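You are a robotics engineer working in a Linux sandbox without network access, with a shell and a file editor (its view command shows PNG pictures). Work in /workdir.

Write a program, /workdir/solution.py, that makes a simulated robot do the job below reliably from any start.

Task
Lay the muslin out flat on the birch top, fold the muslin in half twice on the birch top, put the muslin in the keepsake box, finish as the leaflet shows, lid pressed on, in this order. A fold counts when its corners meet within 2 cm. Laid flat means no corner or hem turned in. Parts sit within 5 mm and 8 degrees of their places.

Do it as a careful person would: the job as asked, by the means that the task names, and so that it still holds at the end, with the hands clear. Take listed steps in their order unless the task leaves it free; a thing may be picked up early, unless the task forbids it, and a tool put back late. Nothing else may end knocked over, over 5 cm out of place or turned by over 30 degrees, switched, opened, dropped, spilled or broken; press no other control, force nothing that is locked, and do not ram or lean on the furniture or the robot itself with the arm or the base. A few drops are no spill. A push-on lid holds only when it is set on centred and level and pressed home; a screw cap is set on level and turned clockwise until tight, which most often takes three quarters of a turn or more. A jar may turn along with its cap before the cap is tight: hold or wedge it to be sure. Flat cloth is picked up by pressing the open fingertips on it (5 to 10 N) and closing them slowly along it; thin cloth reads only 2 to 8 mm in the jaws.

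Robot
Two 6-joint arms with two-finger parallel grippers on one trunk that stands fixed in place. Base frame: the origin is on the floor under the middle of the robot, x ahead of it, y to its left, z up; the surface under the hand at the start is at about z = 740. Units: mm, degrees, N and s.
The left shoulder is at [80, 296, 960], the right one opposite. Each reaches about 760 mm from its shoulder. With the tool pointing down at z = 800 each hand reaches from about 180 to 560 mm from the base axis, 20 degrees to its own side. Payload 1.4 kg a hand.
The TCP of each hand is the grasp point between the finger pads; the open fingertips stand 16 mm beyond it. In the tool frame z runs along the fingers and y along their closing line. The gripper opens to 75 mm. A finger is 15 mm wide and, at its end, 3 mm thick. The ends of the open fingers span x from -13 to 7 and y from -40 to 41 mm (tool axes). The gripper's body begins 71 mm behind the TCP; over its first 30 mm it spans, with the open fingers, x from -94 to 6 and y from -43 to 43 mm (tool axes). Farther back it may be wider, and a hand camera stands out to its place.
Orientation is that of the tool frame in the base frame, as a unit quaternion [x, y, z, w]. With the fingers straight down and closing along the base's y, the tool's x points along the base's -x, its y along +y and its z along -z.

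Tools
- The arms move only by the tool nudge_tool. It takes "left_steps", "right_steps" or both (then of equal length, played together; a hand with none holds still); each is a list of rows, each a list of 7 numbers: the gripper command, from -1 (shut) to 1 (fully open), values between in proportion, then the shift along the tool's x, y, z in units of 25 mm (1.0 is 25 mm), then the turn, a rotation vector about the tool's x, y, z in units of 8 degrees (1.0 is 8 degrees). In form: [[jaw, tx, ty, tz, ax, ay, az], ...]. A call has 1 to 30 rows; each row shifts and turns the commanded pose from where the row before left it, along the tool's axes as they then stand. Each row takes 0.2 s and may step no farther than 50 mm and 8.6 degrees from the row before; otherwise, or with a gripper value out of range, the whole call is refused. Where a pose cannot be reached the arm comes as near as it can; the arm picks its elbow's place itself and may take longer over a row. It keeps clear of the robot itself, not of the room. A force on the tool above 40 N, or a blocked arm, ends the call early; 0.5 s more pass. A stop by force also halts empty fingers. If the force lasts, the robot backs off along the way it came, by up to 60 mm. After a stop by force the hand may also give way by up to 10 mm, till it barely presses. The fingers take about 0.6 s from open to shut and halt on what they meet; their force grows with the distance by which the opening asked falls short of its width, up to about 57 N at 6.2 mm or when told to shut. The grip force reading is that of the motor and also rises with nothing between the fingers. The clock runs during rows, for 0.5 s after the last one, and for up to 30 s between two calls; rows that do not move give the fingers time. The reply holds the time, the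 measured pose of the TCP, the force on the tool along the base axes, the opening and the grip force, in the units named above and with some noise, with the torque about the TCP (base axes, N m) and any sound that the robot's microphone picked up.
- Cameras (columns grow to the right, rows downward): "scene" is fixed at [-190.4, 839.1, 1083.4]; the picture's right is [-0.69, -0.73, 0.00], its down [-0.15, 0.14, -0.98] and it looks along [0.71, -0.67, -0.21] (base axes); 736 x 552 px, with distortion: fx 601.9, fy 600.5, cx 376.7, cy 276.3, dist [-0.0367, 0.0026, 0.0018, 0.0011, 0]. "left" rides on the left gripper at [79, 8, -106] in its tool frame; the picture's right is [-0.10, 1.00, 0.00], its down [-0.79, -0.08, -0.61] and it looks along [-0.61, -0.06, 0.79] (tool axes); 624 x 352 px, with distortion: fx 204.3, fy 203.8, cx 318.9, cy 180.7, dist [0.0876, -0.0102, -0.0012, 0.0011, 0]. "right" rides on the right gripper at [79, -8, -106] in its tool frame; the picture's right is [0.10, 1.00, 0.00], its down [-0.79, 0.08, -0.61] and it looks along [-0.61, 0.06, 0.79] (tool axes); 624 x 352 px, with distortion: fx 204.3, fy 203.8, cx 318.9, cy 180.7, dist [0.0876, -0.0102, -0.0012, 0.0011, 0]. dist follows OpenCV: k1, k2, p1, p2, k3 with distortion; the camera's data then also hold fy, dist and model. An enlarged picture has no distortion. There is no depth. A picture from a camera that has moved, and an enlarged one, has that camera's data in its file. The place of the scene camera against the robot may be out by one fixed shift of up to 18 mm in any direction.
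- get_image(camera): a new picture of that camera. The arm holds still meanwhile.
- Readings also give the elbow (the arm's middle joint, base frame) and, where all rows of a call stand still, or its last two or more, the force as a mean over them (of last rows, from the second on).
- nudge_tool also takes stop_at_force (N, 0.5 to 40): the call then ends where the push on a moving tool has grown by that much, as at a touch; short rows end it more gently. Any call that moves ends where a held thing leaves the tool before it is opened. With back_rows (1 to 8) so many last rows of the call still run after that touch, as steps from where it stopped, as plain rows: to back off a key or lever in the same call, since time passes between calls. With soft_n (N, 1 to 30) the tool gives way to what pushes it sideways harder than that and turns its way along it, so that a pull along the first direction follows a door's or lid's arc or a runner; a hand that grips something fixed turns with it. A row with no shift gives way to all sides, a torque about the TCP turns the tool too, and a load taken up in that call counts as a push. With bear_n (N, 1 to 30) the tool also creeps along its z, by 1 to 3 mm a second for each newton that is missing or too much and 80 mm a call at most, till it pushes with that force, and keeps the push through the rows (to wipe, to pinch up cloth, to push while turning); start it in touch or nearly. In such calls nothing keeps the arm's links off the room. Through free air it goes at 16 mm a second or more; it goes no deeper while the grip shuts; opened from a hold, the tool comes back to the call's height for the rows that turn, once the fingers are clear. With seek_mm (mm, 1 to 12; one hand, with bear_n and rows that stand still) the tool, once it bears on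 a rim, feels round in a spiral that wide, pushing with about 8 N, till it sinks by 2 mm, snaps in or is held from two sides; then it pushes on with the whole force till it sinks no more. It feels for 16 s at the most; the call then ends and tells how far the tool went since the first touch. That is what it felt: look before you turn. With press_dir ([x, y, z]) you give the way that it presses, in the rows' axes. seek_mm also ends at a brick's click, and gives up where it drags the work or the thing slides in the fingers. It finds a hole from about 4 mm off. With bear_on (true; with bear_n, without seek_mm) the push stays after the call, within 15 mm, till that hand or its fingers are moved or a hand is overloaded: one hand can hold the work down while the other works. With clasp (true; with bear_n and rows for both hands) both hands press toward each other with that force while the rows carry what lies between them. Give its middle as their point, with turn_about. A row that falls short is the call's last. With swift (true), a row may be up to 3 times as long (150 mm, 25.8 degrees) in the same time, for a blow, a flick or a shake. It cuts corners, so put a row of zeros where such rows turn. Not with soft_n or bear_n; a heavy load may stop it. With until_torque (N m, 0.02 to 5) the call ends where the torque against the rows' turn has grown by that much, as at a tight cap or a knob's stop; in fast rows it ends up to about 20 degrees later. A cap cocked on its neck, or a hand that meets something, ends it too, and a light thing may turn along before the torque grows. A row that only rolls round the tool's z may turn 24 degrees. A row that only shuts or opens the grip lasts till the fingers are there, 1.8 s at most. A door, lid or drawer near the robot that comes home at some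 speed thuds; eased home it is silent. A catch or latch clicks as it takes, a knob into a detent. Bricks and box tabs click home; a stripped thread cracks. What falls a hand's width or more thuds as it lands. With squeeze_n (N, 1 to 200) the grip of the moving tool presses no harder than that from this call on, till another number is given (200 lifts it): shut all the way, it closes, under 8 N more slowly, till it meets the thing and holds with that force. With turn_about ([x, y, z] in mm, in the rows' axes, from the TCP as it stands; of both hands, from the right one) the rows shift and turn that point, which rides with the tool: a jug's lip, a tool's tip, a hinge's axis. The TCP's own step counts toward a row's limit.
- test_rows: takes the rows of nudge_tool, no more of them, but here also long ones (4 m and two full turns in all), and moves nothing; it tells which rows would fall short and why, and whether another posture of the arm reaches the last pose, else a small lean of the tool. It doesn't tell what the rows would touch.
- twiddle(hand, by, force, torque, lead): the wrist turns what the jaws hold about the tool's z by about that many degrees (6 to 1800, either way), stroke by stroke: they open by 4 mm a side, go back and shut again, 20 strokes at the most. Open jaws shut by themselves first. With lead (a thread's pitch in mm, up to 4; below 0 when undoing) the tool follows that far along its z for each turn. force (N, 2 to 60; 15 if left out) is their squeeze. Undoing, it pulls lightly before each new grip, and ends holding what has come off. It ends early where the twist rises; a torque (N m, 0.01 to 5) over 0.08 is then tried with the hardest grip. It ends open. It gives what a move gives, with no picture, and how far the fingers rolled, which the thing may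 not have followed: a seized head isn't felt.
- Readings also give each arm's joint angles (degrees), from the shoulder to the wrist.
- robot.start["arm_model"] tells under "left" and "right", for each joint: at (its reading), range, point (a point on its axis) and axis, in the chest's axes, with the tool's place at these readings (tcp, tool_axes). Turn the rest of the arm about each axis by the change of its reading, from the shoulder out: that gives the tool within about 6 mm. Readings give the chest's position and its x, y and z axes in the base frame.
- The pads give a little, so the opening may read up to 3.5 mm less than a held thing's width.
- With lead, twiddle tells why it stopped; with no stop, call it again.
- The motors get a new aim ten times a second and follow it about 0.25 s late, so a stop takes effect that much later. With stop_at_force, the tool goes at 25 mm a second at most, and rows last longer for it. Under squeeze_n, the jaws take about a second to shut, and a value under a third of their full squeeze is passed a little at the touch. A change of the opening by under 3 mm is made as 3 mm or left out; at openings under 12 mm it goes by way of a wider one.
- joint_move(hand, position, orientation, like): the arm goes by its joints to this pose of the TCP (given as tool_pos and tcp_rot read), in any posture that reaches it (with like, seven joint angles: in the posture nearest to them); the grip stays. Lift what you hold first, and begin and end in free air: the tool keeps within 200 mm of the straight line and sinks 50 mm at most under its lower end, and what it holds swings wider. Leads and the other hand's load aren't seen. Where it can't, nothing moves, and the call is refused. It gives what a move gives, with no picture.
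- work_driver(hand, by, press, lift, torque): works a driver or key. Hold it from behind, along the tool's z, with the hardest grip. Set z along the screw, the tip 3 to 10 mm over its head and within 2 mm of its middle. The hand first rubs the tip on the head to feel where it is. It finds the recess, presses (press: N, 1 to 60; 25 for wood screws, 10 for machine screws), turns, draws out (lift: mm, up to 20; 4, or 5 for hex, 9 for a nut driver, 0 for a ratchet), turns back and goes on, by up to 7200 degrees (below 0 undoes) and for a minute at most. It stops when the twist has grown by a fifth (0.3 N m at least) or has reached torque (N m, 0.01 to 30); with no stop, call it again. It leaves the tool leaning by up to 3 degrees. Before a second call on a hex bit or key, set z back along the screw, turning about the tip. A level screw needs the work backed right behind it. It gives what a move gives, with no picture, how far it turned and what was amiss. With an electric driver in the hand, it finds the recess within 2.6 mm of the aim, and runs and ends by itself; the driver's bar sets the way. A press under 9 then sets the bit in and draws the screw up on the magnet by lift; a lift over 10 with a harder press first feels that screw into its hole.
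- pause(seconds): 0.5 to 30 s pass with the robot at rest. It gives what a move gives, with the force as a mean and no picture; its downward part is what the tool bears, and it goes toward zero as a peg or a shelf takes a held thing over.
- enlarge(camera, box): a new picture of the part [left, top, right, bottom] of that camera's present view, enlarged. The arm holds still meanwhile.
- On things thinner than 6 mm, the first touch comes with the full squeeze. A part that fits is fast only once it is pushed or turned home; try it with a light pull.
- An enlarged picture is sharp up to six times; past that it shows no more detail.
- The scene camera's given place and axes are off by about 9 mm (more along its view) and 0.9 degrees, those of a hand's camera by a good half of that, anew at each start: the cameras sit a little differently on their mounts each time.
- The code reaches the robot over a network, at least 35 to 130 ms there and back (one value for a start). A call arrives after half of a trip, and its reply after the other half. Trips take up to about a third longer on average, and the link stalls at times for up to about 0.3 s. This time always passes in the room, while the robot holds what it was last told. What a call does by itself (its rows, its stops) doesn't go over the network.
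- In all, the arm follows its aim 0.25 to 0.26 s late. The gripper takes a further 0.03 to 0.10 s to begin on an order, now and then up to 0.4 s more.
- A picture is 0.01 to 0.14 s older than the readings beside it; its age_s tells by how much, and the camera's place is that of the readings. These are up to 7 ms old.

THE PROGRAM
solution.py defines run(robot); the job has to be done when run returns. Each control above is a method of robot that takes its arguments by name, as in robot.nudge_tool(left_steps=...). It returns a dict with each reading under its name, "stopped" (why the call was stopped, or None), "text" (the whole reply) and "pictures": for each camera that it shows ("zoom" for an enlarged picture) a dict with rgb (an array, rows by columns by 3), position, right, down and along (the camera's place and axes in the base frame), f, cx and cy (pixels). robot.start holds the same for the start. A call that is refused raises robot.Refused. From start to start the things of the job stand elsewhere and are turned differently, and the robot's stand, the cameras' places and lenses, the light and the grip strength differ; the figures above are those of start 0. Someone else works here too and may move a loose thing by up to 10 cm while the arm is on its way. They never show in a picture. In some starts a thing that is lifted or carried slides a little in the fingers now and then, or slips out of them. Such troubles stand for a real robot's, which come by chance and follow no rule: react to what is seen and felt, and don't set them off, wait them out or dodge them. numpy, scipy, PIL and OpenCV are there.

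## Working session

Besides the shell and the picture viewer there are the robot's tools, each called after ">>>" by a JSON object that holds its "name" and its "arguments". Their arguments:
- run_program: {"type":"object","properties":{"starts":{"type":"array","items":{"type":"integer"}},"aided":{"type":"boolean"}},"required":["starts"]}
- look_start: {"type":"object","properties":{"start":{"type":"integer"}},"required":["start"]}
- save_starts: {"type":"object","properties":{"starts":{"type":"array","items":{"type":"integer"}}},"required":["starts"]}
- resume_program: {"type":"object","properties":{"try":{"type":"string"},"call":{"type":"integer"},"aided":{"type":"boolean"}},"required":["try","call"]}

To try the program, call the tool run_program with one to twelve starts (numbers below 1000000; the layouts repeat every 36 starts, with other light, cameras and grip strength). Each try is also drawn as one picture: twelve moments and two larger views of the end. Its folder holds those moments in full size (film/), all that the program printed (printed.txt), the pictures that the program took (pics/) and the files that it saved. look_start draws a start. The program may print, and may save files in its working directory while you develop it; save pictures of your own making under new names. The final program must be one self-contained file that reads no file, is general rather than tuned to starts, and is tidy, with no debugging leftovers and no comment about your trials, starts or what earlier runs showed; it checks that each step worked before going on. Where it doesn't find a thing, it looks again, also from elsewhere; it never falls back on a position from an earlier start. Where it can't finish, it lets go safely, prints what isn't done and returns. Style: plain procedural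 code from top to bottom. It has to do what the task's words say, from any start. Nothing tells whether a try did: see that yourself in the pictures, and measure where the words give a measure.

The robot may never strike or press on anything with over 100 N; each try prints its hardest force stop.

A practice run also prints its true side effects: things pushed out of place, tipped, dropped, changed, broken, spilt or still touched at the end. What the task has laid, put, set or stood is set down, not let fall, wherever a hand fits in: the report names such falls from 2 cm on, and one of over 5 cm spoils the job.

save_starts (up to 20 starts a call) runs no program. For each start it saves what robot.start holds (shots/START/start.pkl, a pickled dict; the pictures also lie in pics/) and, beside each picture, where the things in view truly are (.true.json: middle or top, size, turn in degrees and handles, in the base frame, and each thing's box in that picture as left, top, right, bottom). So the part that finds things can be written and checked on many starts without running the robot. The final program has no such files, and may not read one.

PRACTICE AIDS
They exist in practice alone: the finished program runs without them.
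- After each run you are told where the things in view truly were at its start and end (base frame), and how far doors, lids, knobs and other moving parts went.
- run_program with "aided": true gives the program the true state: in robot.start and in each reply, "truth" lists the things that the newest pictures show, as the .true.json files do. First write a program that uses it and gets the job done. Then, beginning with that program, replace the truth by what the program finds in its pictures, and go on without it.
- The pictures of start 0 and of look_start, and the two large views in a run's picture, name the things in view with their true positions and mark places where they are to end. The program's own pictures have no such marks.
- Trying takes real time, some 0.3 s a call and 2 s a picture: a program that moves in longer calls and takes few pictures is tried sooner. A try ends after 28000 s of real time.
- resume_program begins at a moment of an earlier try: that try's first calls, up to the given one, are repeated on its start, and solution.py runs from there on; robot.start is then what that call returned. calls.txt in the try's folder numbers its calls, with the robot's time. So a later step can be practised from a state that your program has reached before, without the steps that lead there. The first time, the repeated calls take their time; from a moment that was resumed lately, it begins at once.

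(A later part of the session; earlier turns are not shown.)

```bash
cd /workdir; cat src/p1_arm.py; cat src/p2_see.py
```

```text
"""Lay out and fold the muslin, pack the keepsake box as the leaflet shows, and press its lid on.

Lengths are in mm and angles in degrees, in the base frame. A pose is (position, rotation matrix).
"""
import cv2
import numpy as np
from scipy.ndimage import map_coordinates
from scipy.spatial.transform import Rotation
from scipy.stats import theilslopes

HANDS = ('left', 'right')
SIDE = {'left': 1, 'right': -1}
X, Y, Z = np.eye(3)
TABLE = 740.
FINGERTIP = 16.
JOINT_RANGE = np.array([[-140, 140], [-88, 118], [16, 175], [-88, 88], [-88, 88], [-118, 118.]])
HAND_HULL = np.array([[79, 0, -106], [-94, -43, -71], [-94, 43, -71], [6, -43, -71], [6, 43, -71.]])
TRUNK_FRONT, TRUNK_TOP, TRUNK_SIDE = 190., 895., 505.

STATE = {}                                          # the robot and its newest readings
AIM = {}                                            # each hand's commanded pose, as the motors read
JAW = {}                                            # each hand's commanded opening
ERROR = {hand: np.zeros(15) for hand in HANDS}      # joint offsets, camera shift and turn, shoulder shift
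THINGS = {}                                         # the pose in which each thing was last seen


# ---------------------------------------------------------------- geometry

def turn(vector):
    return cv2.Rodrigues(np.radians(np.asarray(vector, float)))[0]


def turn_vector(rotation):
    return Rotation.from_matrix(rotation).as_rotvec(degrees=True)


def unit(vector):
    return vector / np.linalg.norm(vector)


def distance(a, b):
    return np.linalg.norm(np.asarray(a)[..., :2] - np.asarray(b)[..., :2], axis=-1)


def bearing(vector):
    return np.degrees(np.arctan2(vector[1], vector[0]))


def heading(yaw):
    return turn(yaw * Z)[:, 0]


def wrap(angle, period=360):
    return (angle + period / 2) % period - period / 2


def at_height(point, z):
    return np.array([point[0], point[1], z], float)


def placed(points, pose):
    return np.asarray(points) @ pose[1].T + pose[0]


def downward(yaw=0., pitch=0., roll=0.):
    """A tool that points down, faces along yaw, and has its fingertips swung forward by pitch."""
    return turn(yaw * Z) @ turn(-pitch * Y) @ turn(roll * X) @ np.diag([-1., 1., -1.])


# ---------------------------------------------------------------- kinematics

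def shoulder(hand):
    return np.array([60., 300. * SIDE[hand], 960.])


def azimuth(hand, point):
    return bearing(np.asarray(point)[:2] - shoulder(hand)[:2])


def tool_pose(hand, q):
    rotation = turn(q[0] * Z)
    position = shoulder(hand) + rotation @ [20, 0, 0]
    for angle, link in zip(q[1:4], ([0, 0, 264.2], [-59.8, 0, 245], [0, 0, 73.8])):
        rotation = rotation @ turn(angle * Y)
        position = position + rotation @ link
    rotation = rotation @ turn(q[4] * X) @ turn(q[5] * Z)
    return position + rotation @ [44.1, 0, 166.6], rotation


def joints(hand, pose):
    """The joint angles for a pose; beyond the arm's length, those of the stretched arm."""
    position, rotation = pose
    wrist = position - rotation @ [44.1, 0, 166.6] - shoulder(hand)
    swing = bearing(wrist)
    local = turn(-swing * Z) @ rotation
    side = np.degrees(np.arcsin(-local[1, 2]))
    pitch = np.degrees(np.arctan2(local[0, 2], local[2, 2])) % 360
    roll = bearing((turn(-side * X) @ turn(-pitch * Y) @ local)[:, 0])
    out = np.hypot(*wrist[:2]) - 20 - 73.8 * np.sin(np.radians(pitch))
    up = wrist[2] - 73.8 * np.cos(np.radians(pitch))
    bend = np.arccos(np.clip((out ** 2 + up ** 2 - 264.2 ** 2 - 252.2 ** 2) / (2 * 264.2 * 252.2), -1, 1))
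    upper = np.degrees(np.arctan2(out, up) - np.arctan2(252.2 * np.sin(bend), 264.2 + 252.2 * np.cos(bend)))
    elbow = np.degrees(bend) + 13.72
    return np.array([swing, upper, elbow, pitch - upper - elbow, side, roll])


def slack(q, error):
    """How far the joints truly stand from their readings: fixed offsets and the elbow's sag."""
    return error[:6] + [0, 0, .55 * np.sin(np.radians(q[1] + q[2] - 14)), 0, 0, 0]


def true_pose(hand, q, error=None):
    error = ERROR[hand] if error is None else error
    position, rotation = tool_pose(hand, q + slack(q, error))
    return position + error[12:], rotation


def read_joints(hand, pose):
    q = joints(hand, (pose[0] - ERROR[hand][12:], pose[1]))
    return q - slack(q, ERROR[hand])


def reachable(hand, pose, margin=3.):
    q, hull = read_joints(hand, pose), placed(HAND_HULL, pose)
    return bool(np.all(q > JOINT_RANGE[:, 0] + margin) and np.all(q < JOINT_RANGE[:, 1] - margin) and q[2] > 35
                and np.all((hull[:, 0] > TRUNK_FRONT + margin) | (hull[:, 2] > TRUNK_TOP) | (abs(hull[:, 1]) > TRUNK_SIDE)))


def leaning(hand, position, rotation):
    """That pose, leant as little as the arm needs to reach it, and drawn toward its resting pose if that is not enough."""
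    for part in np.arange(0, 1, .05):
        point, axes = between((np.asarray(position, float), rotation), rest_pose(hand), part)
        for lean in sorted(range(-24, 70, 2), key=abs):
            pose = point, turn(lean * heading(azimuth(hand, point) - 90)) @ axes
            if reachable(hand, pose):
                return pose
    return rest_pose(hand)


def pitched(hand, ends, yaw, least=0):
    """The pose with the fingers' ends at that point, closing level, and pitched as little as the arm needs."""
    for pitch in range(least, 50, 2):
        rotation = downward(yaw, pitch)
        pose = ends - rotation @ [0, 0, FINGERTIP], rotation
        if reachable(hand, pose, 5) and reachable(hand, (pose[0] + 25 * Z, rotation), 2):
            return pose
    return None


def raised(hand, pose, height):
    return leaning(hand, pose[0] + height * Z, pose[1])


# ---------------------------------------------------------------- motion

def reading(hand):
    reply = STATE['reply']
    return np.array(reply[hand + '_tool_pos'], float), Rotation.from_quat(reply[hand + '_tcp_rot']).as_matrix()


def where(hand):
    return true_pose(hand, joints(hand, reading(hand)))


def aimed(hand):
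    return true_pose(hand, joints(hand, AIM[hand]))


def opening(hand):
    return STATE['reply'][hand + '_gripper_width']


def step_count(a, b, step, spin=None):
    angle = np.linalg.norm(turn_vector(a[1].T @ b[1]))
    return max(1, int(np.ceil(max(np.linalg.norm(b[0] - a[0]) / step, angle / (spin or min(7.5, step / 4 + 2))))))


def between(a, b, part):
    return a[0] + (b[0] - a[0]) * part, a[1] @ turn(turn_vector(a[1].T @ b[1]) * part)


def route(hand, a, b, step=40., count=None):
    """Poses along the straight line from a to b; by way of the joints where that is out of reach."""
    count = count or step_count(a, b, step)
    path = [between(a, b, (i + 1) / count) for i in range(count)]
    if all(reachable(hand, pose, .5) for pose in path[:-1]):
        return path
    first, last = read_joints(hand, a), read_joints(hand, b)
    while True:
        path = [true_pose(hand, first + (last - first) * (i + 1) / count) for i in range(count)]
        if all(step_count(u, v, step) == 1 for u, v in zip([a] + path, path)):
            return path
        count += 1


def rows_for(paths, jaw):
    """The rows that take the hands along their paths; long steps are split, and AIM and JAW follow."""
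    rows = {hand: [] for hand in paths}
    JAW.update({} if jaw is None else dict.fromkeys(paths, float(jaw)))
    for i in range(max(len(path) for path in paths.values())):
        legs = {hand: (AIM[hand], tool_pose(hand, read_joints(hand, path[min(i, len(path) - 1)])))
                for hand, path in paths.items()}
        count = max(step_count(*leg, 48, 8.3) for leg in legs.values())
        for hand, leg in legs.items():
            for part in np.arange(1, count + 1) / count:
                (position, rotation), AIM[hand] = AIM[hand], between(*leg, part)
                step = np.r_[rotation.T @ (AIM[hand][0] - position) / 25, turn_vector(rotation.T @ AIM[hand][1]) / 8]
                rows[hand].append([JAW[hand] / 37.5 - 1] + np.round(step, 6).tolist())
    return rows


def send(rows, **options):
    """Has the hands run their rows, and listens for the lid. False if they were stopped on the way."""
    reply = STATE['reply'] = STATE['robot'].nudge_tool(**{hand + '_steps': rows[hand] for hand in rows}, **options)
    STATE['snapped'] = 'pop' not in reply['text'] and ('snap' in reply['text'] or STATE.get('snapped'))
    if not reply['stopped'] and 'as far as' not in reply['text']:
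        return True
    for hand in rows:
        AIM[hand] = reading(hand)
        if not reply['stopped']:
            renew_aim(hand)
    return False


def play(paths, jaw=None, rest=0, **options):
    """Runs the hands along paths of true poses. False if they were stopped on the way."""
    rows = rows_for({hand: path + path[-1:] * rest for hand, path in paths.items()}, jaw)
    return all(send({hand: rows[hand][first:first + 30] for hand in rows}, **options)
               for first in range(0, max(map(len, rows.values())), 30))


def renew_aim(hand):
    """Gives the robot the hand's aim outright, after rows that it could not follow to their end."""
    try:
        STATE['reply'] = STATE['robot'].joint_move(hand=hand, position=AIM[hand][0].tolist(),
                                                   orientation=Rotation.from_matrix(AIM[hand][1]).as_quat().tolist())
    except STATE['robot'].Refused:
        pass


def move(hand, *poses, step=40., jaw=None, rest=0, **options):
    path = [aimed(hand)]
    for pose in poses:
        path += route(hand, path[-1], pose, step)
    return play({hand: path[1:]}, jaw, rest, **options)


def shift(hand, offset, **options):
    position, rotation = aimed(hand)
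    return move(hand, leaning(hand, position + offset, rotation), **options)


def move_both(poses, step=40., jaw=None, rest=0, count=None, **options):
    count = count or max(step_count(aimed(hand), pose, step) for hand, pose in poses.items())
    paths = {hand: route(hand, aimed(hand), pose, step, count) for hand, pose in poses.items()}
    return play(paths, jaw, rest, **options)


def corrected(hand, pose, gain=.85):
    """The hand's aim, moved on by what the hand still lacks of that pose."""
    (position, rotation), aim = where(hand), aimed(hand)
    return aim[0] + gain * (pose[0] - position), turn(gain * turn_vector(pose[1] @ rotation.T)) @ aim[1]


def home_in(poses, tolerance=2.5, rounds=3):
    for _ in range(rounds):
        off = {hand: pose for hand, pose in poses.items() if np.linalg.norm(pose[0] - where(hand)[0]) > tolerance}
        if not off:
            return
        move_both({hand: corrected(hand, pose) for hand, pose in off.items()}, step=15)


def grip(hands, width):
    """Sets the fingers to that opening, with the arms at rest."""
    JAW.update(dict.fromkeys(hands, float(width)))
    send({hand: [[width / 37.5 - 1, 0, 0, 0, 0, 0, 0]] for hand in hands})


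def rest_pose(hand):
    return np.array([280., 300. * SIDE[hand], 980.]), downward()


def park(hand, **options):
    move(hand, leaning(hand, *rest_pose(hand)), **options)


# ---------------------------------------------------------------- pictures

BALANCE = {}                                        # colour gains that give the wood one hue in both cameras
MOUNT = {}                                          # each camera's given pose in its tool's axes


def balance_colours(hand, rgb):
    pixels = cv2.blur(rgb.astype(np.float32), (3, 3)).reshape(-1, 3) + 4
    red, blue = np.log(pixels[:, 0] / pixels[:, 1]), np.log(pixels[:, 2] / pixels[:, 1])
    warm = (pixels[:, 0] > 70) & (red > .1) & (blue < -.2)
    warm &= blue < np.median(blue[warm])
    gains = np.exp([.17 - np.median(red[warm]), 0, -.33 - np.median(blue[warm])])
    BALANCE[hand] = (gains / np.median(pixels[warm, 1])).astype(np.float32)


def as_view(hand, shot):
    position, rotation = reading(hand)
    axes = np.array([shot['right'], shot['down'], shot['along']]).T
    return {'hand': hand, 'rgb': shot['rgb'] * BALANCE[hand], 'joints': joints(hand, reading(hand)),
            'mount': (rotation.T @ (shot['position'] - position), rotation.T @ axes),
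            'focal': np.array([shot['f'], shot.get('fy', shot['f'])]), 'centre': np.array([shot['cx'], shot['cy']]),
            'dist': np.array(shot.get('dist', np.zeros(5)), float)}


def picture(hand):
    return as_view(hand, STATE['robot'].get_image(camera=hand)['pictures'][hand])


def camera(view, error=None, play_in_joints=0):
    error = ERROR[view['hand']] if error is None else error
    position, rotation = true_pose(view['hand'], view['joints'] + play_in_joints, error)
    return position + rotation @ (view['mount'][0] + error[6:9]), rotation @ view['mount'][1] @ turn(error[9:12])


def project(view, points, eye=None):
    """Where points show in the picture; far outside it for those that the lens does not take in."""
    position, rotation = eye or camera(view)
    local = (points - position) @ rotation
    u, v = np.moveaxis(local[..., :2] / np.maximum(local[..., 2:], 1e-3), -1, 0)
    k1, k2, p1, p2, k3 = view['dist']
    r = np.minimum(u * u + v * v, 6)
    gain = 1 + r * (k1 + r * (k2 + r * k3))
    bent = [u * gain + 2 * p1 * u * v + p2 * (r + 2 * u * u), v * gain + p1 * (r + 2 * v * v) + 2 * p2 * u * v]
    return np.stack(bent, -1) * view['focal'] + view['centre']


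def sample(image, pixels, outside=0.):
    return map_coordinates(image, [pixels[..., 1], pixels[..., 0]], order=1, cval=outside, output=float)


def colour(view, name):
    """A map of the picture that is positive where it shows that colour."""
    if name not in view:
        r, g, b = np.moveaxis(cv2.GaussianBlur(view['rgb'], (0, 0), .7) + .03, -1, 0)
        red, blue = np.log(r / g), np.log(b / g)
        view[name] = {
            'dark': lambda: .36 - np.maximum(np.maximum(r, g), b),
            'blue': lambda: np.minimum(blue - red - .12, blue + .02),
            'green': lambda: np.minimum(-red - .04, .04 - blue),
            'red': lambda: red - blue / 2 - .62,
            'pink': lambda: np.minimum(red - .28, blue + .08),
            'wood': lambda: np.minimum(np.minimum(red - .03, .4 - red), -blue - .14),
            'white': lambda: .16 - np.hypot(red - .01, blue + .05),
            'grey': lambda: .2 - np.hypot(red + .05, blue - .02),
        }[name]()
        if name != 'dark':
            view[name] = np.minimum(view[name], .1 - colour(view, 'dark'))
    return view[name]


def ground(middle, size, z, step):
    """A level grid of points about middle; its rows go along x and its columns along y."""
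    spans = [middle[i] + np.arange(-size[i] / 2, size[i] / 2 + step / 2, step) for i in range(2)]
    xs, ys = np.meshgrid(*spans, indexing='ij')
    return np.dstack([xs, ys, np.full_like(xs, z)])


# ---------------------------------------------------------------- fitting shapes to outlines

def cuboid(size, spacing=6.):
    """Points on a cuboid's edges, each with the edge's direction and the normals of its two faces."""
    low, high = np.array([[-size[0] / 2, -size[1] / 2, 0], [size[0] / 2, size[1] / 2, size[2]]])
    axes, edges = np.eye(3), []
    for along, a, b in ((0, 1, 2), (1, 0, 2), (2, 0, 1)):
        for sign_a, sign_b in ((-1, -1), (-1, 1), (1, -1), (1, 1)):
            corner = np.where(axes[a] * sign_a + axes[b] * sign_b > 0, high, low)
            for run in np.arange(spacing / 2, size[along] - 1, spacing):
                edges.append([corner + axes[along] * run, axes[along], axes[a] * sign_a, axes[b] * sign_b])
    return np.array(edges)


def top_edges(edges):
    """Those edges of an upright shape that run round its top, made to count from every side."""
    top = edges[edges[:, 3, 2] + edges[:, 2, 2] > .5]
    return np.stack([top[:, 0], top[:, 1], 0 * top[:, 1] + Z, (top[:, 2] + top[:, 3] - Z) / 10 - Z], 1)


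SIZE = {'box': (208, 208, 70), 'lid': (216, 216, 20), 'tray': (56, 199, 20), 'tin': (41, 41, 25), 'brick': (45, 25, 24)}
SYMMETRY = {'box': 90, 'lid': 90, 'tray': 180, 'tin': 15, 'brick': 180}
COLOUR = {'box': 'blue', 'lid': 'blue', 'tray': 'white', 'tin': 'grey', 'brick': 'red'}
EDGES = {'box': cuboid(SIZE['box']), 'lid': cuboid(SIZE['lid']), 'brick': cuboid((44, 24, 23.5), 2.),
         'tray': top_edges(cuboid(SIZE['tray'], 3.)),
         'tin': top_edges(np.array([[20.1 * heading(a) + 25 * Z, heading(a + 90), heading(a), Z] for a in range(0, 360, 6)]))}
CONTRASTS = {                                       # other colours, and a mix of channels that falls toward them
    'blue': [(('wood', 'white'), (-1, 0, 1))],
    'white': [(('wood', 'white'), (0, 0, 1)), (('blue', 'green'), (1, 0, 0))],
    'grey': [(('wood',), (-1, 0, 1)), (('white', 'blue', 'green'), (1, 0, 0))],
    'red': [(('wood', 'white', 'blue', 'green'), (1, -1, 0))]}


def outline(view, edges, pose, eye):
    """Those edge points that bound the shape in this view: the points, their pixels and outward normals."""
    points = placed(edges[:, 0], pose)
    along, face_a, face_b = (edges[:, i] @ pose[1].T for i in (1, 2, 3))
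    pixels = project(view, points, eye)
    keep = np.sum((eye[0] - points) * face_a, 1) * np.sum((eye[0] - points) * face_b, 1) < 0
    keep &= np.all((pixels > 4) & (pixels < np.array(view['rgb'].shape[1::-1]) - 5), 1)
    points, pixels = points[keep], pixels[keep]
    normals = (project(view, points + along[keep], eye) - pixels)[:, ::-1] * [1, -1]
    outward = project(view, points + (face_a + face_b)[keep], eye) - pixels
    normals *= (np.sign(np.sum(normals * outward, 1)) / np.linalg.norm(normals, axis=1))[:, None]
    return edges[keep, 0], pixels, normals


def borders(view, expected, inner, outer, weights, reach):
    """Moves each outline point along its normal to where the inner colour meets an outer one."""
    points, pixels, normals = expected
    offsets = np.arange(-reach - 2.5, reach + 2.6, .5)
    line = pixels[:, None] + offsets[:, None] * normals[:, None]
    level = sample(view['rgb'] @ np.float32(weights), line)
    fall = level[:, 3:-7] - level[:, 7:-3]
    beyond = np.max([sample(colour(view, name), line) for name in outer], 0)
    valid = (sample(colour(view, inner), line)[:, :-10] > 0) & (beyond[:, 10:] > 0) & (fall > .05)
    offsets, rows = offsets[5:-5], np.arange(len(points))[:, None]
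    best = np.argmax(fall * valid * (1 - .4 * abs(offsets) / reach), 1)[:, None]
    near = np.clip(best + np.arange(-2, 3), 0, len(offsets) - 1)
    share = np.maximum(fall[rows, near] - fall[rows, best] / 2, 1e-9)
    found = pixels + normals * (np.sum(offsets[near] * share, 1) / share.sum(1))[:, None]
    keep = valid[rows, best].ravel()
    return points[keep], found[keep], normals[keep]


def seen_borders(view, name, pose, eye, reach):
    sunk = name == 'brick' and over('box', pose[0]) and 25 < pose[0][2] - TABLE < 50
    expected = outline(view, EDGES[name][EDGES[name][:, 0, 2] >= 18 * sunk], pose, eye)
    found = [borders(view, expected, COLOUR[name], *contrast, reach) for contrast in CONTRASTS[COLOUR[name]]]
    return [np.concatenate(part) for part in zip(*found)]


def gaps(view, seen, pose, eye):
    points, pixels, normals = seen
    return np.sum((project(view, placed(points, pose), eye) - pixels) * normals, 1)


def improve(misfit, x, scale):
    """One least-squares step. misfit gives gaps, of which the wide ones count less, and doubts in units of one."""
    gap, doubt = misfit(x)
    errors = np.r_[gap, doubt]
    slopes = np.array([np.concatenate(misfit(x + nudge)) - errors for nudge in np.eye(len(x)) * 1e-3]) / 1e-3
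    weights = np.r_[.3 / (scale ** 2 + gap ** 2), np.ones(len(doubt))]
    return x - np.linalg.solve((slopes * weights) @ slopes.T, slopes @ (weights * errors))


def nudged(pose, change):
    return pose[0] + change[:3], turn(change[3:6]) @ pose[1]


# ---------------------------------------------------------------- calibration

CALIBRATION_POSES = {                               # x, y, z, yaw, pitch, roll
    'left': [(290, 340, 990, -60, 30, 0), (290, 200, 1020, -80, -10, 20), (310, 280, 890, -80, 0, 30),
             (310, 120, 890, -60, 10, 30), (290, -30, 960, 20, -15, -10), (300, 70, 890, 40, -10, -30),
             (310, 340, 920, 70, -20, -30)],
    'right': [(290, -170, 890, -60, -20, 20), (300, 10, 890, -30, 0, -10), (320, 0, 950, 0, 10, 0),
              (380, -10, 960, 30, 10, 10), (300, -90, 900, 70, 30, -20), (260, -270, 970, 80, 20, 0),
              (290, -300, 900, 30, 20, 20)]}
BACKLASH = [.2, .08, .08, .15, .15, .15]
FINGER_ENDS = np.array([[5.3, -39.8, FINGERTIP], [5.3, 39.8, FINGERTIP]])


def square_matches(view, grid, step):
    """For each yaw and place on the grid, how well a blue square of the lid's size fits the view there."""
    pixels = project(view, grid)
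    evidence = np.float32(sample(colour(view, 'blue'), pixels) > 0) - (sample(colour(view, 'wood'), pixels) > 0)
    local = ground((0, 0), (360, 360), 0, step)
    matches = []
    for yaw in range(0, 90, 5):
        size = np.max(abs(local @ turn(yaw * Z)), -1)
        pattern = np.float32(size < 108) - 1.5 * np.float32((size > 112) & (size < 135))
        matches.append(cv2.filter2D(evidence, -1, pattern / np.sum(size < 108), borderType=cv2.BORDER_CONSTANT))
    return np.array(matches)


def rough_squares(views):
    """Rough poses of the two blue squares on the table: the box, which stands to the left, and the lid."""
    grid = ground((380, 0), (560, 1160), TABLE + 40, 8.)
    matches = np.array([square_matches(view, grid, 8.) for view in views])
    total, poses = np.maximum(matches.max(1), 0).sum(0), []
    for _ in range(2):
        middle = grid.reshape(-1, 3)[total.argmax()]
        yaw = 5. * np.maximum(matches[:, :, distance(grid, middle) < 50].max(2), 0).sum(0).argmax()
        poses.append((at_height(middle, TABLE), turn(wrap(yaw, 90) * Z)))
        total[distance(grid, middle) < 210] = 0
    return sorted(poses, key=lambda pose: -pose[0][1])


def finger_ends(views):
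    """The pixels of the open fingers' ends, which stand still while the background changes."""
    zoom = 4
    level = np.percentile([view['rgb'][..., 0] for view in views], 70, axis=0).astype(np.float32)
    level = cv2.resize(level, None, fx=zoom, fy=zoom, interpolation=cv2.INTER_CUBIC)
    ends = []
    for guess in project(views[0], FINGER_ENDS, views[0]['mount']):
        left, top = ((guess - 30) * zoom).astype(int)
        window = level[top:top + 60 * zoom, left:left + 60 * zoom]
        dark = np.uint8(window < (np.percentile(window, 3) + np.percentile(window, 65)) / 2)
        _, labels, stats, _ = cv2.connectedComponentsWithStats(dark)
        rows, columns = np.nonzero(labels == 1 + stats[1:, 4].argmax())
        ends.append([columns[rows <= rows.min() + zoom].mean() + left, rows.min() + top])
    return (np.array(ends) + .5) / zoom - .5


def fit_arms(views):
    """Finds both arms' errors, and the poses of box and lid, that explain all views. Gives the worst view's gap."""
    rough = rough_squares(views)
    own = {hand: [view for view in views if view['hand'] == hand] for hand in HANDS}
    ends = {hand: finger_ends(own[hand]) for hand in HANDS}
    arm = [.7, .7, 1, 2.5, 2.5, 2.5, 6, 6, 6, .4, .4, .4, 15, 6, 4]
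    spread = np.r_[arm, arm, [50, 50, .7, .01, .01, 15], [50, 50, 6, 2, 2, 15], BACKLASH * len(views)]
    x = np.zeros(len(spread))

    def unpack(x):
        errors = {'left': x[:15], 'right': x[15:30]}
        eyes = [camera(view, errors[view['hand']], play) for view, play in zip(views, x[42:].reshape(-1, 6))]
        return errors, [nudged(rough[0], x[30:36]), nudged(rough[1], x[36:42])], eyes

    def arm_doubts(hand, error):
        """The fingers' ends show where they are, and the readings are right within millimetres at rest."""
        view, q = own[hand][0], joints(hand, rest_pose(hand))
        eye = view['mount'][0] + error[6:9], view['mount'][1] @ turn(error[9:12])
        return np.r_[(project(view, FINGER_ENDS, eye) - ends[hand]).ravel() / .6,
                     (true_pose(hand, q, error)[0] - tool_pose(hand, q)[0]) / 4]

    def view_gaps(x):
        _, poses, eyes = unpack(x)
        return [np.concatenate([gaps(view, part, pose, eye) for part, pose in zip(both, poses)])
                for view, both, eye in zip(views, seen, eyes)]

    def misfit(x):
        return np.concatenate(view_gaps(x)), np.r_[x / spread, arm_doubts('left', x[:15]), arm_doubts('right', x[15:30])]

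    for reach in (40, 30, 22, 15, 9, 5, 3, 3):
        _, poses, eyes = unpack(x)
        seen = [[seen_borders(view, name, pose, eye, reach) for name, pose in zip(('box', 'lid'), poses)]
                for view, eye in zip(views, eyes)]
        x = improve(misfit, x, reach / 5)
    errors, (THINGS['box'], THINGS['lid']), _ = unpack(x)
    ERROR.update(errors)
    return max(np.median(abs(gap)) if len(gap) > 15 else np.inf for gap in view_gaps(x))


def calibrate():
    for _ in range(3):
        views = []
        for hand in HANDS:
            ERROR[hand] = np.zeros(15)
            park(hand, jaw=75)
        for hand in HANDS:
            for pose in CALIBRATION_POSES[hand]:
                move(hand, (np.array(pose[:3], float), downward(*pose[3:])), rest=2)
                views.append(picture(hand))
            park(hand)
        if fit_arms(views) < .5:
            return
    raise RuntimeError('the box and its lid were not found')


def begin(robot):
    STATE.update(robot=robot, reply=robot.start)
    for hand in HANDS:
        AIM[hand], JAW[hand] = reading(hand), 75.
        balance_colours(hand, robot.start['pictures'][hand]['rgb'])
        MOUNT[hand] = as_view(hand, robot.start['pictures'][hand])['mount']
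```

```bash
cd /workdir; cat src/p3_cloth.py
```

```text
# ---------------------------------------------------------------- room for the hands

MUSLIN = 271.
HAND_BODY = np.array([[-44, 0, z] + 50 * heading(a) for a in range(0, 360, 30) for z in (-71, -120, -166)]
                     + [[x, y, z] for x in (55, 100) for y in (-28, 28) for z in (-95, -125)])
FINGER_PROFILE = [(6, -70), (6, 16), (-5, 16), (-39, -24), (-55, -35), (-94, -46)]
FINGER = np.vstack([np.linspace([a[0], 0, a[1]], [b[0], 0, b[1]], 9) for a, b in zip(FINGER_PROFILE, FINGER_PROFILE[1:])])
BLOCKS = [('box', (101 * x, 101 * y, 35), (4 + 100 * abs(y), 4 + 100 * abs(x), 35)) for x, y in ((1, 0), (-1, 0), (0, 1), (0, -1))]
BLOCKS += [(name, (0, 0, SIZE[name][2] / 2), np.divide(SIZE[name], 2)) for name in ('lid', 'tray', 'tin', 'brick')]


def clear(pose, width=56, margin=10, taken=None):
    """Whether a hand in that pose stays off the wall, the leaflets and all things but the one to be taken."""
    points = placed(np.vstack([HAND_BODY, FINGER + (width / 2 + 2) * Y, FINGER - (width / 2 + 2) * Y]), pose)
    ahead, left, up = (points - STATE['home'][0]).T
    if np.any((left < margin - 812 + 34 * (up > 170)) | (ahead > 265 + up / 2)):
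        return False
    return not any(np.all(abs((points - THINGS[name][0]) @ THINGS[name][1] - middle) < np.add(half, margin), 1).any()
                   for name, middle, half in BLOCKS if name != taken and name in THINGS)


def apart(poses):
    left, right = (placed(np.vstack([HAND_BODY, [[0, -30, FINGERTIP], [0, 30, FINGERTIP]]]), poses[hand]) for hand in HANDS)
    return np.linalg.norm(left[:, None] - right, axis=-1).min() > 45


def lane(forward=0., left=0., z=TABLE):
    """A point of the free lane between box and lid, measured from the middle of its near end."""
    return at_height(STATE['lane'] + [forward, left, 0], z)


# ---------------------------------------------------------------- seeing the muslin

def muslin_outline(views, middle):
    """Points 2 mm apart round the part of the table that some view shows green and none shows bare."""
    grid = ground(middle, (640, 840), TABLE + 2, 1.5)
    pixels = [project(view, grid) for view in views]
    green, wood = (np.any([sample(colour(view, name), at) > 0 for view, at in zip(views, pixels)], 0)
                   for name in ('green', 'wood'))
    mask = cv2.morphologyEx(np.uint8(green & ~wood), cv2.MORPH_OPEN, np.ones((3, 3), np.uint8))
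    contours = cv2.findContours(mask, cv2.RETR_EXTERNAL, cv2.CHAIN_APPROX_NONE)[0]
    if not contours or max(map(cv2.contourArea, contours)) < 1500:
        return None
    cells = max(contours, key=cv2.contourArea)[:, 0]
    points = grid[cells[:, 1], cells[:, 0], :2]
    points = (points + np.roll(points, 1, 0) + np.roll(points, -1, 0)) / 3
    run = np.r_[0, np.cumsum(distance(points[1:], points[:-1]))]
    along = np.arange(0, run[-1], 2)
    return np.stack([np.interp(along, run, points[:, 0]), np.interp(along, run, points[:, 1]), 0 * along + TABLE], 1)


def see_muslin():
    for height, aside in ((1020, 150), (1100, 260)):
        move_both({hand: leaning(hand, lane(120, aside * SIDE[hand], height), downward(-80 * SIDE[hand], 12))
                   for hand in HANDS}, jaw=75, rest=2)
        views = [picture(hand) for hand in HANDS]
        edge = muslin_outline(views, lane(120))
        if edge is not None:
            grid = ground(lane(300), (200, 500), TABLE + 5, 5.)
            pink = np.any([sample(colour(view, 'pink'), project(view, grid)) > 0 for view in views], 0)
            STATE['shirt'] = grid[cv2.erode(np.uint8(pink), np.ones((2, 2), np.uint8)) > 0]
            return views, edge
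    raise RuntimeError('the muslin is not to be seen')


def spread(edge):
    """The share of the muslin's area that its outline covers."""
    return cv2.contourArea(np.float32(edge[:, :2])) / MUSLIN ** 2


def tips(views, edge):
    """The outline's tips: place, way inward, and doubt that it is a free corner, which is sharp and unshaded."""
    def angles(steps):
        a, b = ((np.roll(edge, s, 0) - edge)[:, :2] @ [1, 1j] for s in (steps, -steps))
        return np.degrees(np.angle(a / b)) % 360, np.angle(a / abs(a) + b / abs(b), deg=True)

    (wide, inward), (fine, _) = angles(15), angles(5)
    if np.mean(wide) > 180:
        wide, fine = 360 - wide, 360 - fine
    sharpest = np.min([np.roll(wide + fine, s) for s in range(-12, 13)], 0)
    grid = ground(edge.mean(0), (460, 460), TABLE + 2, 2.)
    mask = cv2.fillPoly(np.zeros(grid.shape[:2], np.uint8), [np.int32((edge - grid[0, 0])[:, 1::-1] / 2 + .5)], 1)
    inside = grid[cv2.erode(mask, np.ones((5, 5), np.uint8)) > 0]
    levels = [sample(view['rgb'][..., 1], project(view, inside)) for view in views]
    light = np.min([level / (np.percentile(level, 70) + .01) for level in levels], 0)
    found = []
    for i in np.nonzero((wide + fine == sharpest) & (wide < 140))[0]:
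        shade = 1 - np.percentile(np.r_[light[distance(inside, edge[i]) < 40], 1], 5)
        doubt = max(wide[i] - 95, 0) / 20 + max(fine[i] - 120, 0) / 30 + 3 * np.clip(shade - .1, 0, .5)
        found.append((edge[i], heading(inward[i]), doubt))
    return found


def rectangle(edge, about=0.):
    """The pose, with a yaw near that given, and the length and width of the rectangle that encloses the outline."""
    middle, size, yaw = cv2.minAreaRect(np.float32(edge[:, :2]))
    size = np.array(size if abs(wrap(yaw - about, 180)) < 45 else size[::-1])
    return (at_height(middle, TABLE), turn((about + wrap(yaw - about, 90)) * Z)), size


def corners(edge, about=0.):
    """Where the outline's four sides would meet: place, way inward, and how far the outline falls short of it."""
    pose, size = rectangle(edge, about)
    local, sides, found = ((edge - pose[0]) @ pose[1])[:, :2], {}, {}
    for axis in (0, 1):
        for sign in (-1, 1):
            points = local[(sign * local[:, axis] > size[axis] / 4) & (abs(local[:, 1 - axis]) < size[1 - axis] * .4)]
            line = cv2.fitLine(np.float32(points), cv2.DIST_L1, 0, .01, .01).ravel()
            sides[axis, sign] = np.cross([*line[2:], 1], [*(line[2:] + line[:2]), 1])
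    for end in (-1, 1):
        for hand in HANDS:
            meeting = np.cross(sides[0, end], sides[1, SIDE[hand]])
            point, inward = placed([*meeting[:2] / meeting[2], 0], pose), -unit(pose[1] @ [end, SIDE[hand], 0])
            found[end, hand] = point, inward, np.min((edge - point) @ inward)
    return found


def is_square(edge):
    size = rectangle(edge)[1]
    return spread(edge) > .85 and size.min() > MUSLIN - 20 and size.max() < MUSLIN + 25


# ---------------------------------------------------------------- handling the muslin

LAY = [(70, 296), (45, 294), (22, 290), (8, 284), (0, 278), (0, 274), (0, 272), (0, 272), (0, 272), (25, 265),
       (50, 258), (78, 249), (106, 236), (135, 217), (163, 192), (191, 162), (219, 131), (247, 99), (275, 68)]
LEAN = 30.
FIRST_FOLD = [(0, 165), (0, 165), (0, 151), (12, 143), (30, 137), (50, 131), (70, 124), (90, 115), (110, 103),
              (130, 88), (150, 69), (170, 47), (186, 27)]


def pinch_pose(hand, spot, yaw, pitch, roll=0):
    rotation = downward(yaw, pitch, roll)
    pose = spot - rotation @ [np.clip(pitch, -5, 5), 0, FINGERTIP], rotation
    fits = reachable(hand, pose, 5) and reachable(hand, (pose[0] + 25 * Z, rotation), 2) and clear(pose)
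    return pose if fits and np.all(distance(STATE['shirt'], spot) > 45) else None


def corner_pinch(hand, tip, yaw, pitch, depth):
    """The pose in which one finger lands inside that tip and the other at its edge, so that the edge rides up."""
    point, inward = tip[:2]
    closing = heading(yaw + 90) * np.sign(heading(yaw + 90) @ inward)
    return pinch_pose(hand, point + 20 * inward + (depth - 14) * closing, yaw, pitch)


def facing_poses(pose_for, axis=90.):
    """Of the poses that pose_for(hand, yaw, pitch) offers, those in which the hands best face each other."""
    options = {}
    for hand in HANDS:
        tries = [(2 * splay ** 2 + pitch ** 2, pose_for(hand, axis - 90 - 88 * SIDE[hand] + splay, pitch))
                 for splay in (-45, -30, -15, 0, 15, 30, 45) for pitch in range(8, 45, 6)]
        options[hand] = [option for option in tries if option[1]]
    pairs = [(a + b, {'left': left, 'right': right}) for a, left in options['left'] for b, right in options['right']]
    return next((poses for _, poses in sorted(pairs, key=lambda pair: pair[0]) if apart(poses)), None)


def pair_poses(ends, depth):
    return facing_poses(lambda hand, yaw, pitch: corner_pinch(hand, ends[hand], yaw, pitch, depth),
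                        bearing(ends['left'][0] - ends['right'][0]))


def single_pose(hand, spot, inward, scoop=0):
    """The most upright pose with the fingers' ends at that spot, closing about along inward; scoop dips the outer one."""
    tries = [(splay, pitch, flip) for splay in (0, -15, 15, -30, 30) for pitch in range(-16, 41, 8) for flip in (-90, 90)]
    for splay, pitch, flip in sorted(tries, key=lambda option: 9 * option[0] ** 2 + option[1] ** 2):
        yaw = bearing(inward) + flip + splay
        pose = abs(wrap(yaw - azimuth(hand, spot))) < 100 and pinch_pose(hand, spot, yaw, pitch, -scoop * flip / 90)
        if pose:
            return pose
    return None


def holding(hand):
    return JAW[hand] == 0 and opening(hand) > .5


def lift(hands, height, **options):
    return move_both({hand: raised(hand, aimed(hand), height) for hand in hands}, **options)


def press_down(hands):
    """Lowers the hands from just above the table until they have stopped on it and press."""
    lift(hands, -22, step=6)
    for _ in range(3):
        heights = {hand: where(hand)[0][2] for hand in hands}
        lift(hands, -7, step=6)
        hands = [hand for hand in hands if where(hand)[0][2] < heights[hand] - 2.5]
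        if not hands:
            return


def close_slowly(hands, gap=0):
    """Shuts the fingers in the smallest steps that they can make, so that all layers under them come along."""
    width, last = JAW[next(iter(hands))], max(gap, 12)
    steps = np.r_[np.linspace(width, last, int((width - last) / 3.1) + 1)[1:], gap]
    JAW.update(dict.fromkeys(hands, float(gap)))
    send({hand: [[step / 37.5 - 1, 0, 0, 0, 0, 0, 0] for step in steps] for hand in hands})


def pinch(poses, width=38., middle=None, slow=False):
    """Presses the open fingertips on the cloth and closes them along it. True if every hand holds some.

    A hand that comes up empty tries once more, nearer to middle if that is given.
    """
    move_both({hand: raised(hand, pose, 100) for hand, pose in poses.items()}, jaw=width)
    for again in (0, 1):
        near = {}
        for hand, (position, rotation) in poses.items():
            inward = 0 if middle is None else rotation[:, 1] * np.sign((middle - position) @ rotation[:, 1])
            if not holding(hand):
                near[hand] = position + 9 * again * inward + 14 * Z, rotation
        if again:
            grip(near, width)
        if not move_both(near, step=25):
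            break
        home_in(near, 2, 3)
        aims = {hand: aimed(hand) for hand in near}
        press_down(near)
        if slow or again:
            close_slowly(near)
        else:
            grip(near, 0)
        move_both(aims, step=12)
        if all(map(holding, poses)):
            return True
    grip(poses, 60)
    lift(poses, 110, step=30)
    return False


def let_go(hands, away):
    """Opens the fingers a little and draws them off the cloth that way and up."""
    grip(hands, 30)
    paths = {}
    for hand in hands:
        position, rotation = aimed(hand)
        paths[hand] = [leaning(hand, position + run * away + rise * Z, rotation)
                       for run, rise in ((8, 6), (16, 14), (22, 26), (25, 45), (25, 75), (25, 110))]
    play(paths)


def abreast(middle, half, lean=0., axis=90.):
    """Poses of the hands facing each other across middle, with the fingers leant forward as far as they can be."""
    poses, least = {}, int(np.clip((120 - half) * .55, 8, 42))
    for hand in HANDS:
        point, yaw = middle + SIDE[hand] * half * heading(axis), axis - 90 - 85 * SIDE[hand]
        tries = ((point, turn(-angle * heading(axis)) @ downward(yaw, pitch)) for angle in np.arange(lean, -1, -3)
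                 for pitch in range(least, least + (23 if point[2] < 800 and not lean else 1), 2))
        poses[hand] = (next((pose for pose in tries if reachable(hand, pose, 5)), None)
                       or leaning(hand, point, downward(yaw, least)))
    return poses


def glide(poses, **options):
    return play({hand: [pair[hand] for pair in poses] for hand in HANDS}, **options)


def span():
    return distance(where('left')[0], where('right')[0])


def hang(tension):
    """Lifts the muslin and draws the hands apart until it is taut between them. Gives half of their distance."""
    lift(HANDS, 45)
    first = {hand: aimed(hand) for hand in HANDS}
    start, axis = (first['left'][0] + first['right'][0]) / 2, bearing(first['left'][0] - first['right'][0])
    half, end, poses = min(span() / 2, 120), lane(215, 0, TABLE + 292), []
    last = abreast(end, half)
    for part in np.linspace(0, 1, 11)[1:]:
        middle = at_height(start + part * (end - start), start[2] + part ** .6 * (end[2] - start[2]))
        poses.append({hand: leaning(hand, middle + SIDE[hand] * half * heading(axis + part * (90 - axis)),
                                    between(first[hand], last[hand], part)[1]) for hand in HANDS})
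    glide(poses, rest=1)
    lag = min(2 * half - span(), 0)
    while half < 136 and 2 * half - span() < tension + lag and all(map(holding, HANDS)):
        half += 5
        move_both(abreast(end, half))
    return span() / 2


def lay(half):
    """Lets the hanging muslin down while the hands draw it toward the robot, so that its lower hem trails."""
    glide([abreast(lane(335 - run, 0, TABLE + z), half, LEAN * np.clip((run - 100) / 120, 0, 1)) for run, z in LAY])
    poses = abreast(lane(39, 0, TABLE + 44), half - 4, LEAN)
    move_both(poses, step=15)
    home_in(poses, 4, 1)
    let_go(HANDS, -X)


def best_pair(views, edge, dice, avoid, depth):
    """Pinch poses on the two tips that most likely are neighbouring corners, and the side where the cloth lies."""
    found, options = tips(views, edge), []
    for left in found:
        for right in found:
            gap = left[0] - right[0]
            length = np.linalg.norm(gap)
            if not 70 < length < 300 or abs(bearing(gap) - 90) > 85:
                continue
            across = np.cross(edge - left[0], gap)[:, 2] / length
            trail = np.sign(across.mean())
            cost = (left[2] + right[2] + min(across.max(), -across.min()) / 30 + abs(bearing(gap) - 90) / 90
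                    + min(abs(length - 262) / 35, 2.5) + dice() + avoid.get(trail, 0))
            options.append((cost, {'left': left, 'right': right}, trail))
    for _, ends, trail in sorted(options, key=lambda option: option[0]):
        poses = pair_poses(ends, depth)
        if poses:
            return poses, trail
    return None, 0


def drop_in_lane(hand):
    """Carries what one hand holds of the muslin over the lane and lets it down there."""
    rotation = downward(-40 * SIDE[hand])
    lift([hand], 150)
    move(hand, *(leaning(hand, lane(x, y * SIDE[hand], z), rotation)
                 for x, y, z in ((200, 0, 1080), (220, -30, 1020), (160, 20, 900), (60, 70, 790))), step=30)
    let_go([hand], 0 * X)


def nearer_hand(point):
    """The hand on that point's side of the lane; the other one is moved out of its way."""
    hand = HANDS[int(point[1] < lane()[1])]
    park(HANDS[hand == 'left'])
    return hand


def fetch_muslin(views, edge, dice, depth):
    """Takes the muslin by one tip and brings it into the lane."""
    for point, inward, _ in sorted(tips(views, edge), key=lambda tip: tip[2] + distance(tip[0], lane(130)) / 100 + dice()):
        hand = nearer_hand(point)
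        pose = single_pose(hand, point + (12 + depth) * inward, inward)
        if pose:
            return pinch({hand: pose}, middle=edge.mean(0)) and drop_in_lane(hand)
    raise RuntimeError('the muslin lies out of reach')


def shake_out(edge, poses):
    """Hangs the muslin between the hands and lays it down again. True if both hands kept their hold."""
    if not pinch(poses, middle=edge.mean(0)):
        return False
    half = hang(8 if is_square(edge) else 12)
    held = [hand for hand in HANDS if holding(hand)]
    if len(held) == 2:
        lay(half)
    elif held:
        park(HANDS[held[0] == 'left'], jaw=75)
        drop_in_lane(held[0])
    return len(held) == 2


def smooth_corner(edge, key):
    """Pins the muslin with one hand and strokes a corner outward with the other, which opens a flap on top."""
    point, inward, gap = corners(edge)[key]
    hand, pin = key[1], HANDS[key[1] == 'left']
    spots, stroke = {hand: point + (2 * gap + 25) * inward, pin: point + 260 * inward}, -(2 * gap + 33) * inward

    def pose_for(which, yaw, pitch):
        free = which == pin or pinch_pose(hand, spots[hand] + stroke, yaw, pitch)
        return free and pinch_pose(which, spots[which], yaw, pitch)

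    poses = facing_poses(pose_for)
    if not poses:
        return
    move_both({which: raised(which, pose, 100) for which, pose in poses.items()}, jaw=0)
    near = {which: (pose[0] + 14 * Z, pose[1]) for which, pose in poses.items()}
    if move_both(near, step=25):
        home_in(near, 3, 2)
        press_down(HANDS)
        heights = {hand: where(hand)[0][2] - 2, pin: aimed(pin)[0][2] - 8}
        move_both({which: (at_height(aimed(which)[0], z), aimed(which)[1]) for which, z in heights.items()}, step=6)
        shift(hand, stroke, step=7)
    lift(HANDS, 100, step=25)


def in_lane(edge):
    middle, rotation = rectangle(edge)[0]
    return np.all(abs(middle - lane(160)) < [45, 35, 1]) and abs(bearing(rotation[:, 0])) < 16


def flatten(stuck=0):
    """Works on the muslin until it lies flat in the lane, and gives its outline then."""
    dice, before, smoothed, near_cost = np.random.default_rng(stuck), 0, False, 1.5
    for attempt in range(24):
        views, edge = see_muslin()
        stuck, before = stuck + 1 if spread(edge) < before + .04 else stuck * (attempt == 0), spread(edge)
        poses = None
        if is_square(edge):
            found = corners(edge)
            turned = [key for key in found if found[key][2] > 8 + attempt * .3]
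            if not turned and spread(edge) > .97 - attempt * .0015 and in_lane(edge):
                return edge
            if turned and not smoothed and spread(edge) > .91:
                for key in turned:
                    smooth_corner(edge, key)
                smoothed = True
                continue
            poses = pair_poses({hand: (point + max(gap - 6, 0) * inward, inward)
                                for hand in HANDS for point, inward, gap in [found[1, hand]]}, 4)
        depth = 4 + 22 * (stuck > 1 and stuck % 2 == 0 and spread(edge) < .7)
        poses = poses or best_pair(views, edge, lambda: dice.random() * min(stuck, 3), {1: near_cost}, depth)[0]
        if not poses or stuck % 5 == 4 and spread(edge) < .7:
            fetch_muslin(views, edge, dice.random, depth)
        elif shake_out(edge, poses):
            near_cost, smoothed = 2.5, False
    raise RuntimeError('the muslin does not lie flat')


def fold_once(edge):
    """Lifts the muslin by its middle line, so that it hangs double, and lays it down. True if the hands kept hold."""
    found = corners(edge)
    spots = {hand: (found[-1, hand][0] + found[1, hand][0]) / 2 for hand in HANDS}
    across = unit(spots['left'] - spots['right'])
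    poses = facing_poses(lambda hand, yaw, pitch: pinch_pose(hand, spots[hand] - 14 * SIDE[hand] * across, yaw, pitch),
                         bearing(across))
    if not poses or not pinch(poses):
        return False
    half, middle = span() / 2 + 3, (spots['left'] + spots['right']) / 2
    move_both(abreast(middle + 60 * Z, half, 0, bearing(across)), step=25)
    glide([abreast(middle + part * (lane(230) - middle) + z * Z, half, 0, 90 + (1 - part) * (bearing(across) - 90))
           for part, z in ((0, 100), (.1, 135), (.4, 160), (.7, 165))]
          + [abreast(lane(230 - run, 0, TABLE + z), half) for run, z in FIRST_FOLD])
    held = all(map(holding, HANDS))
    let_go(HANDS, -X)
    return held
```

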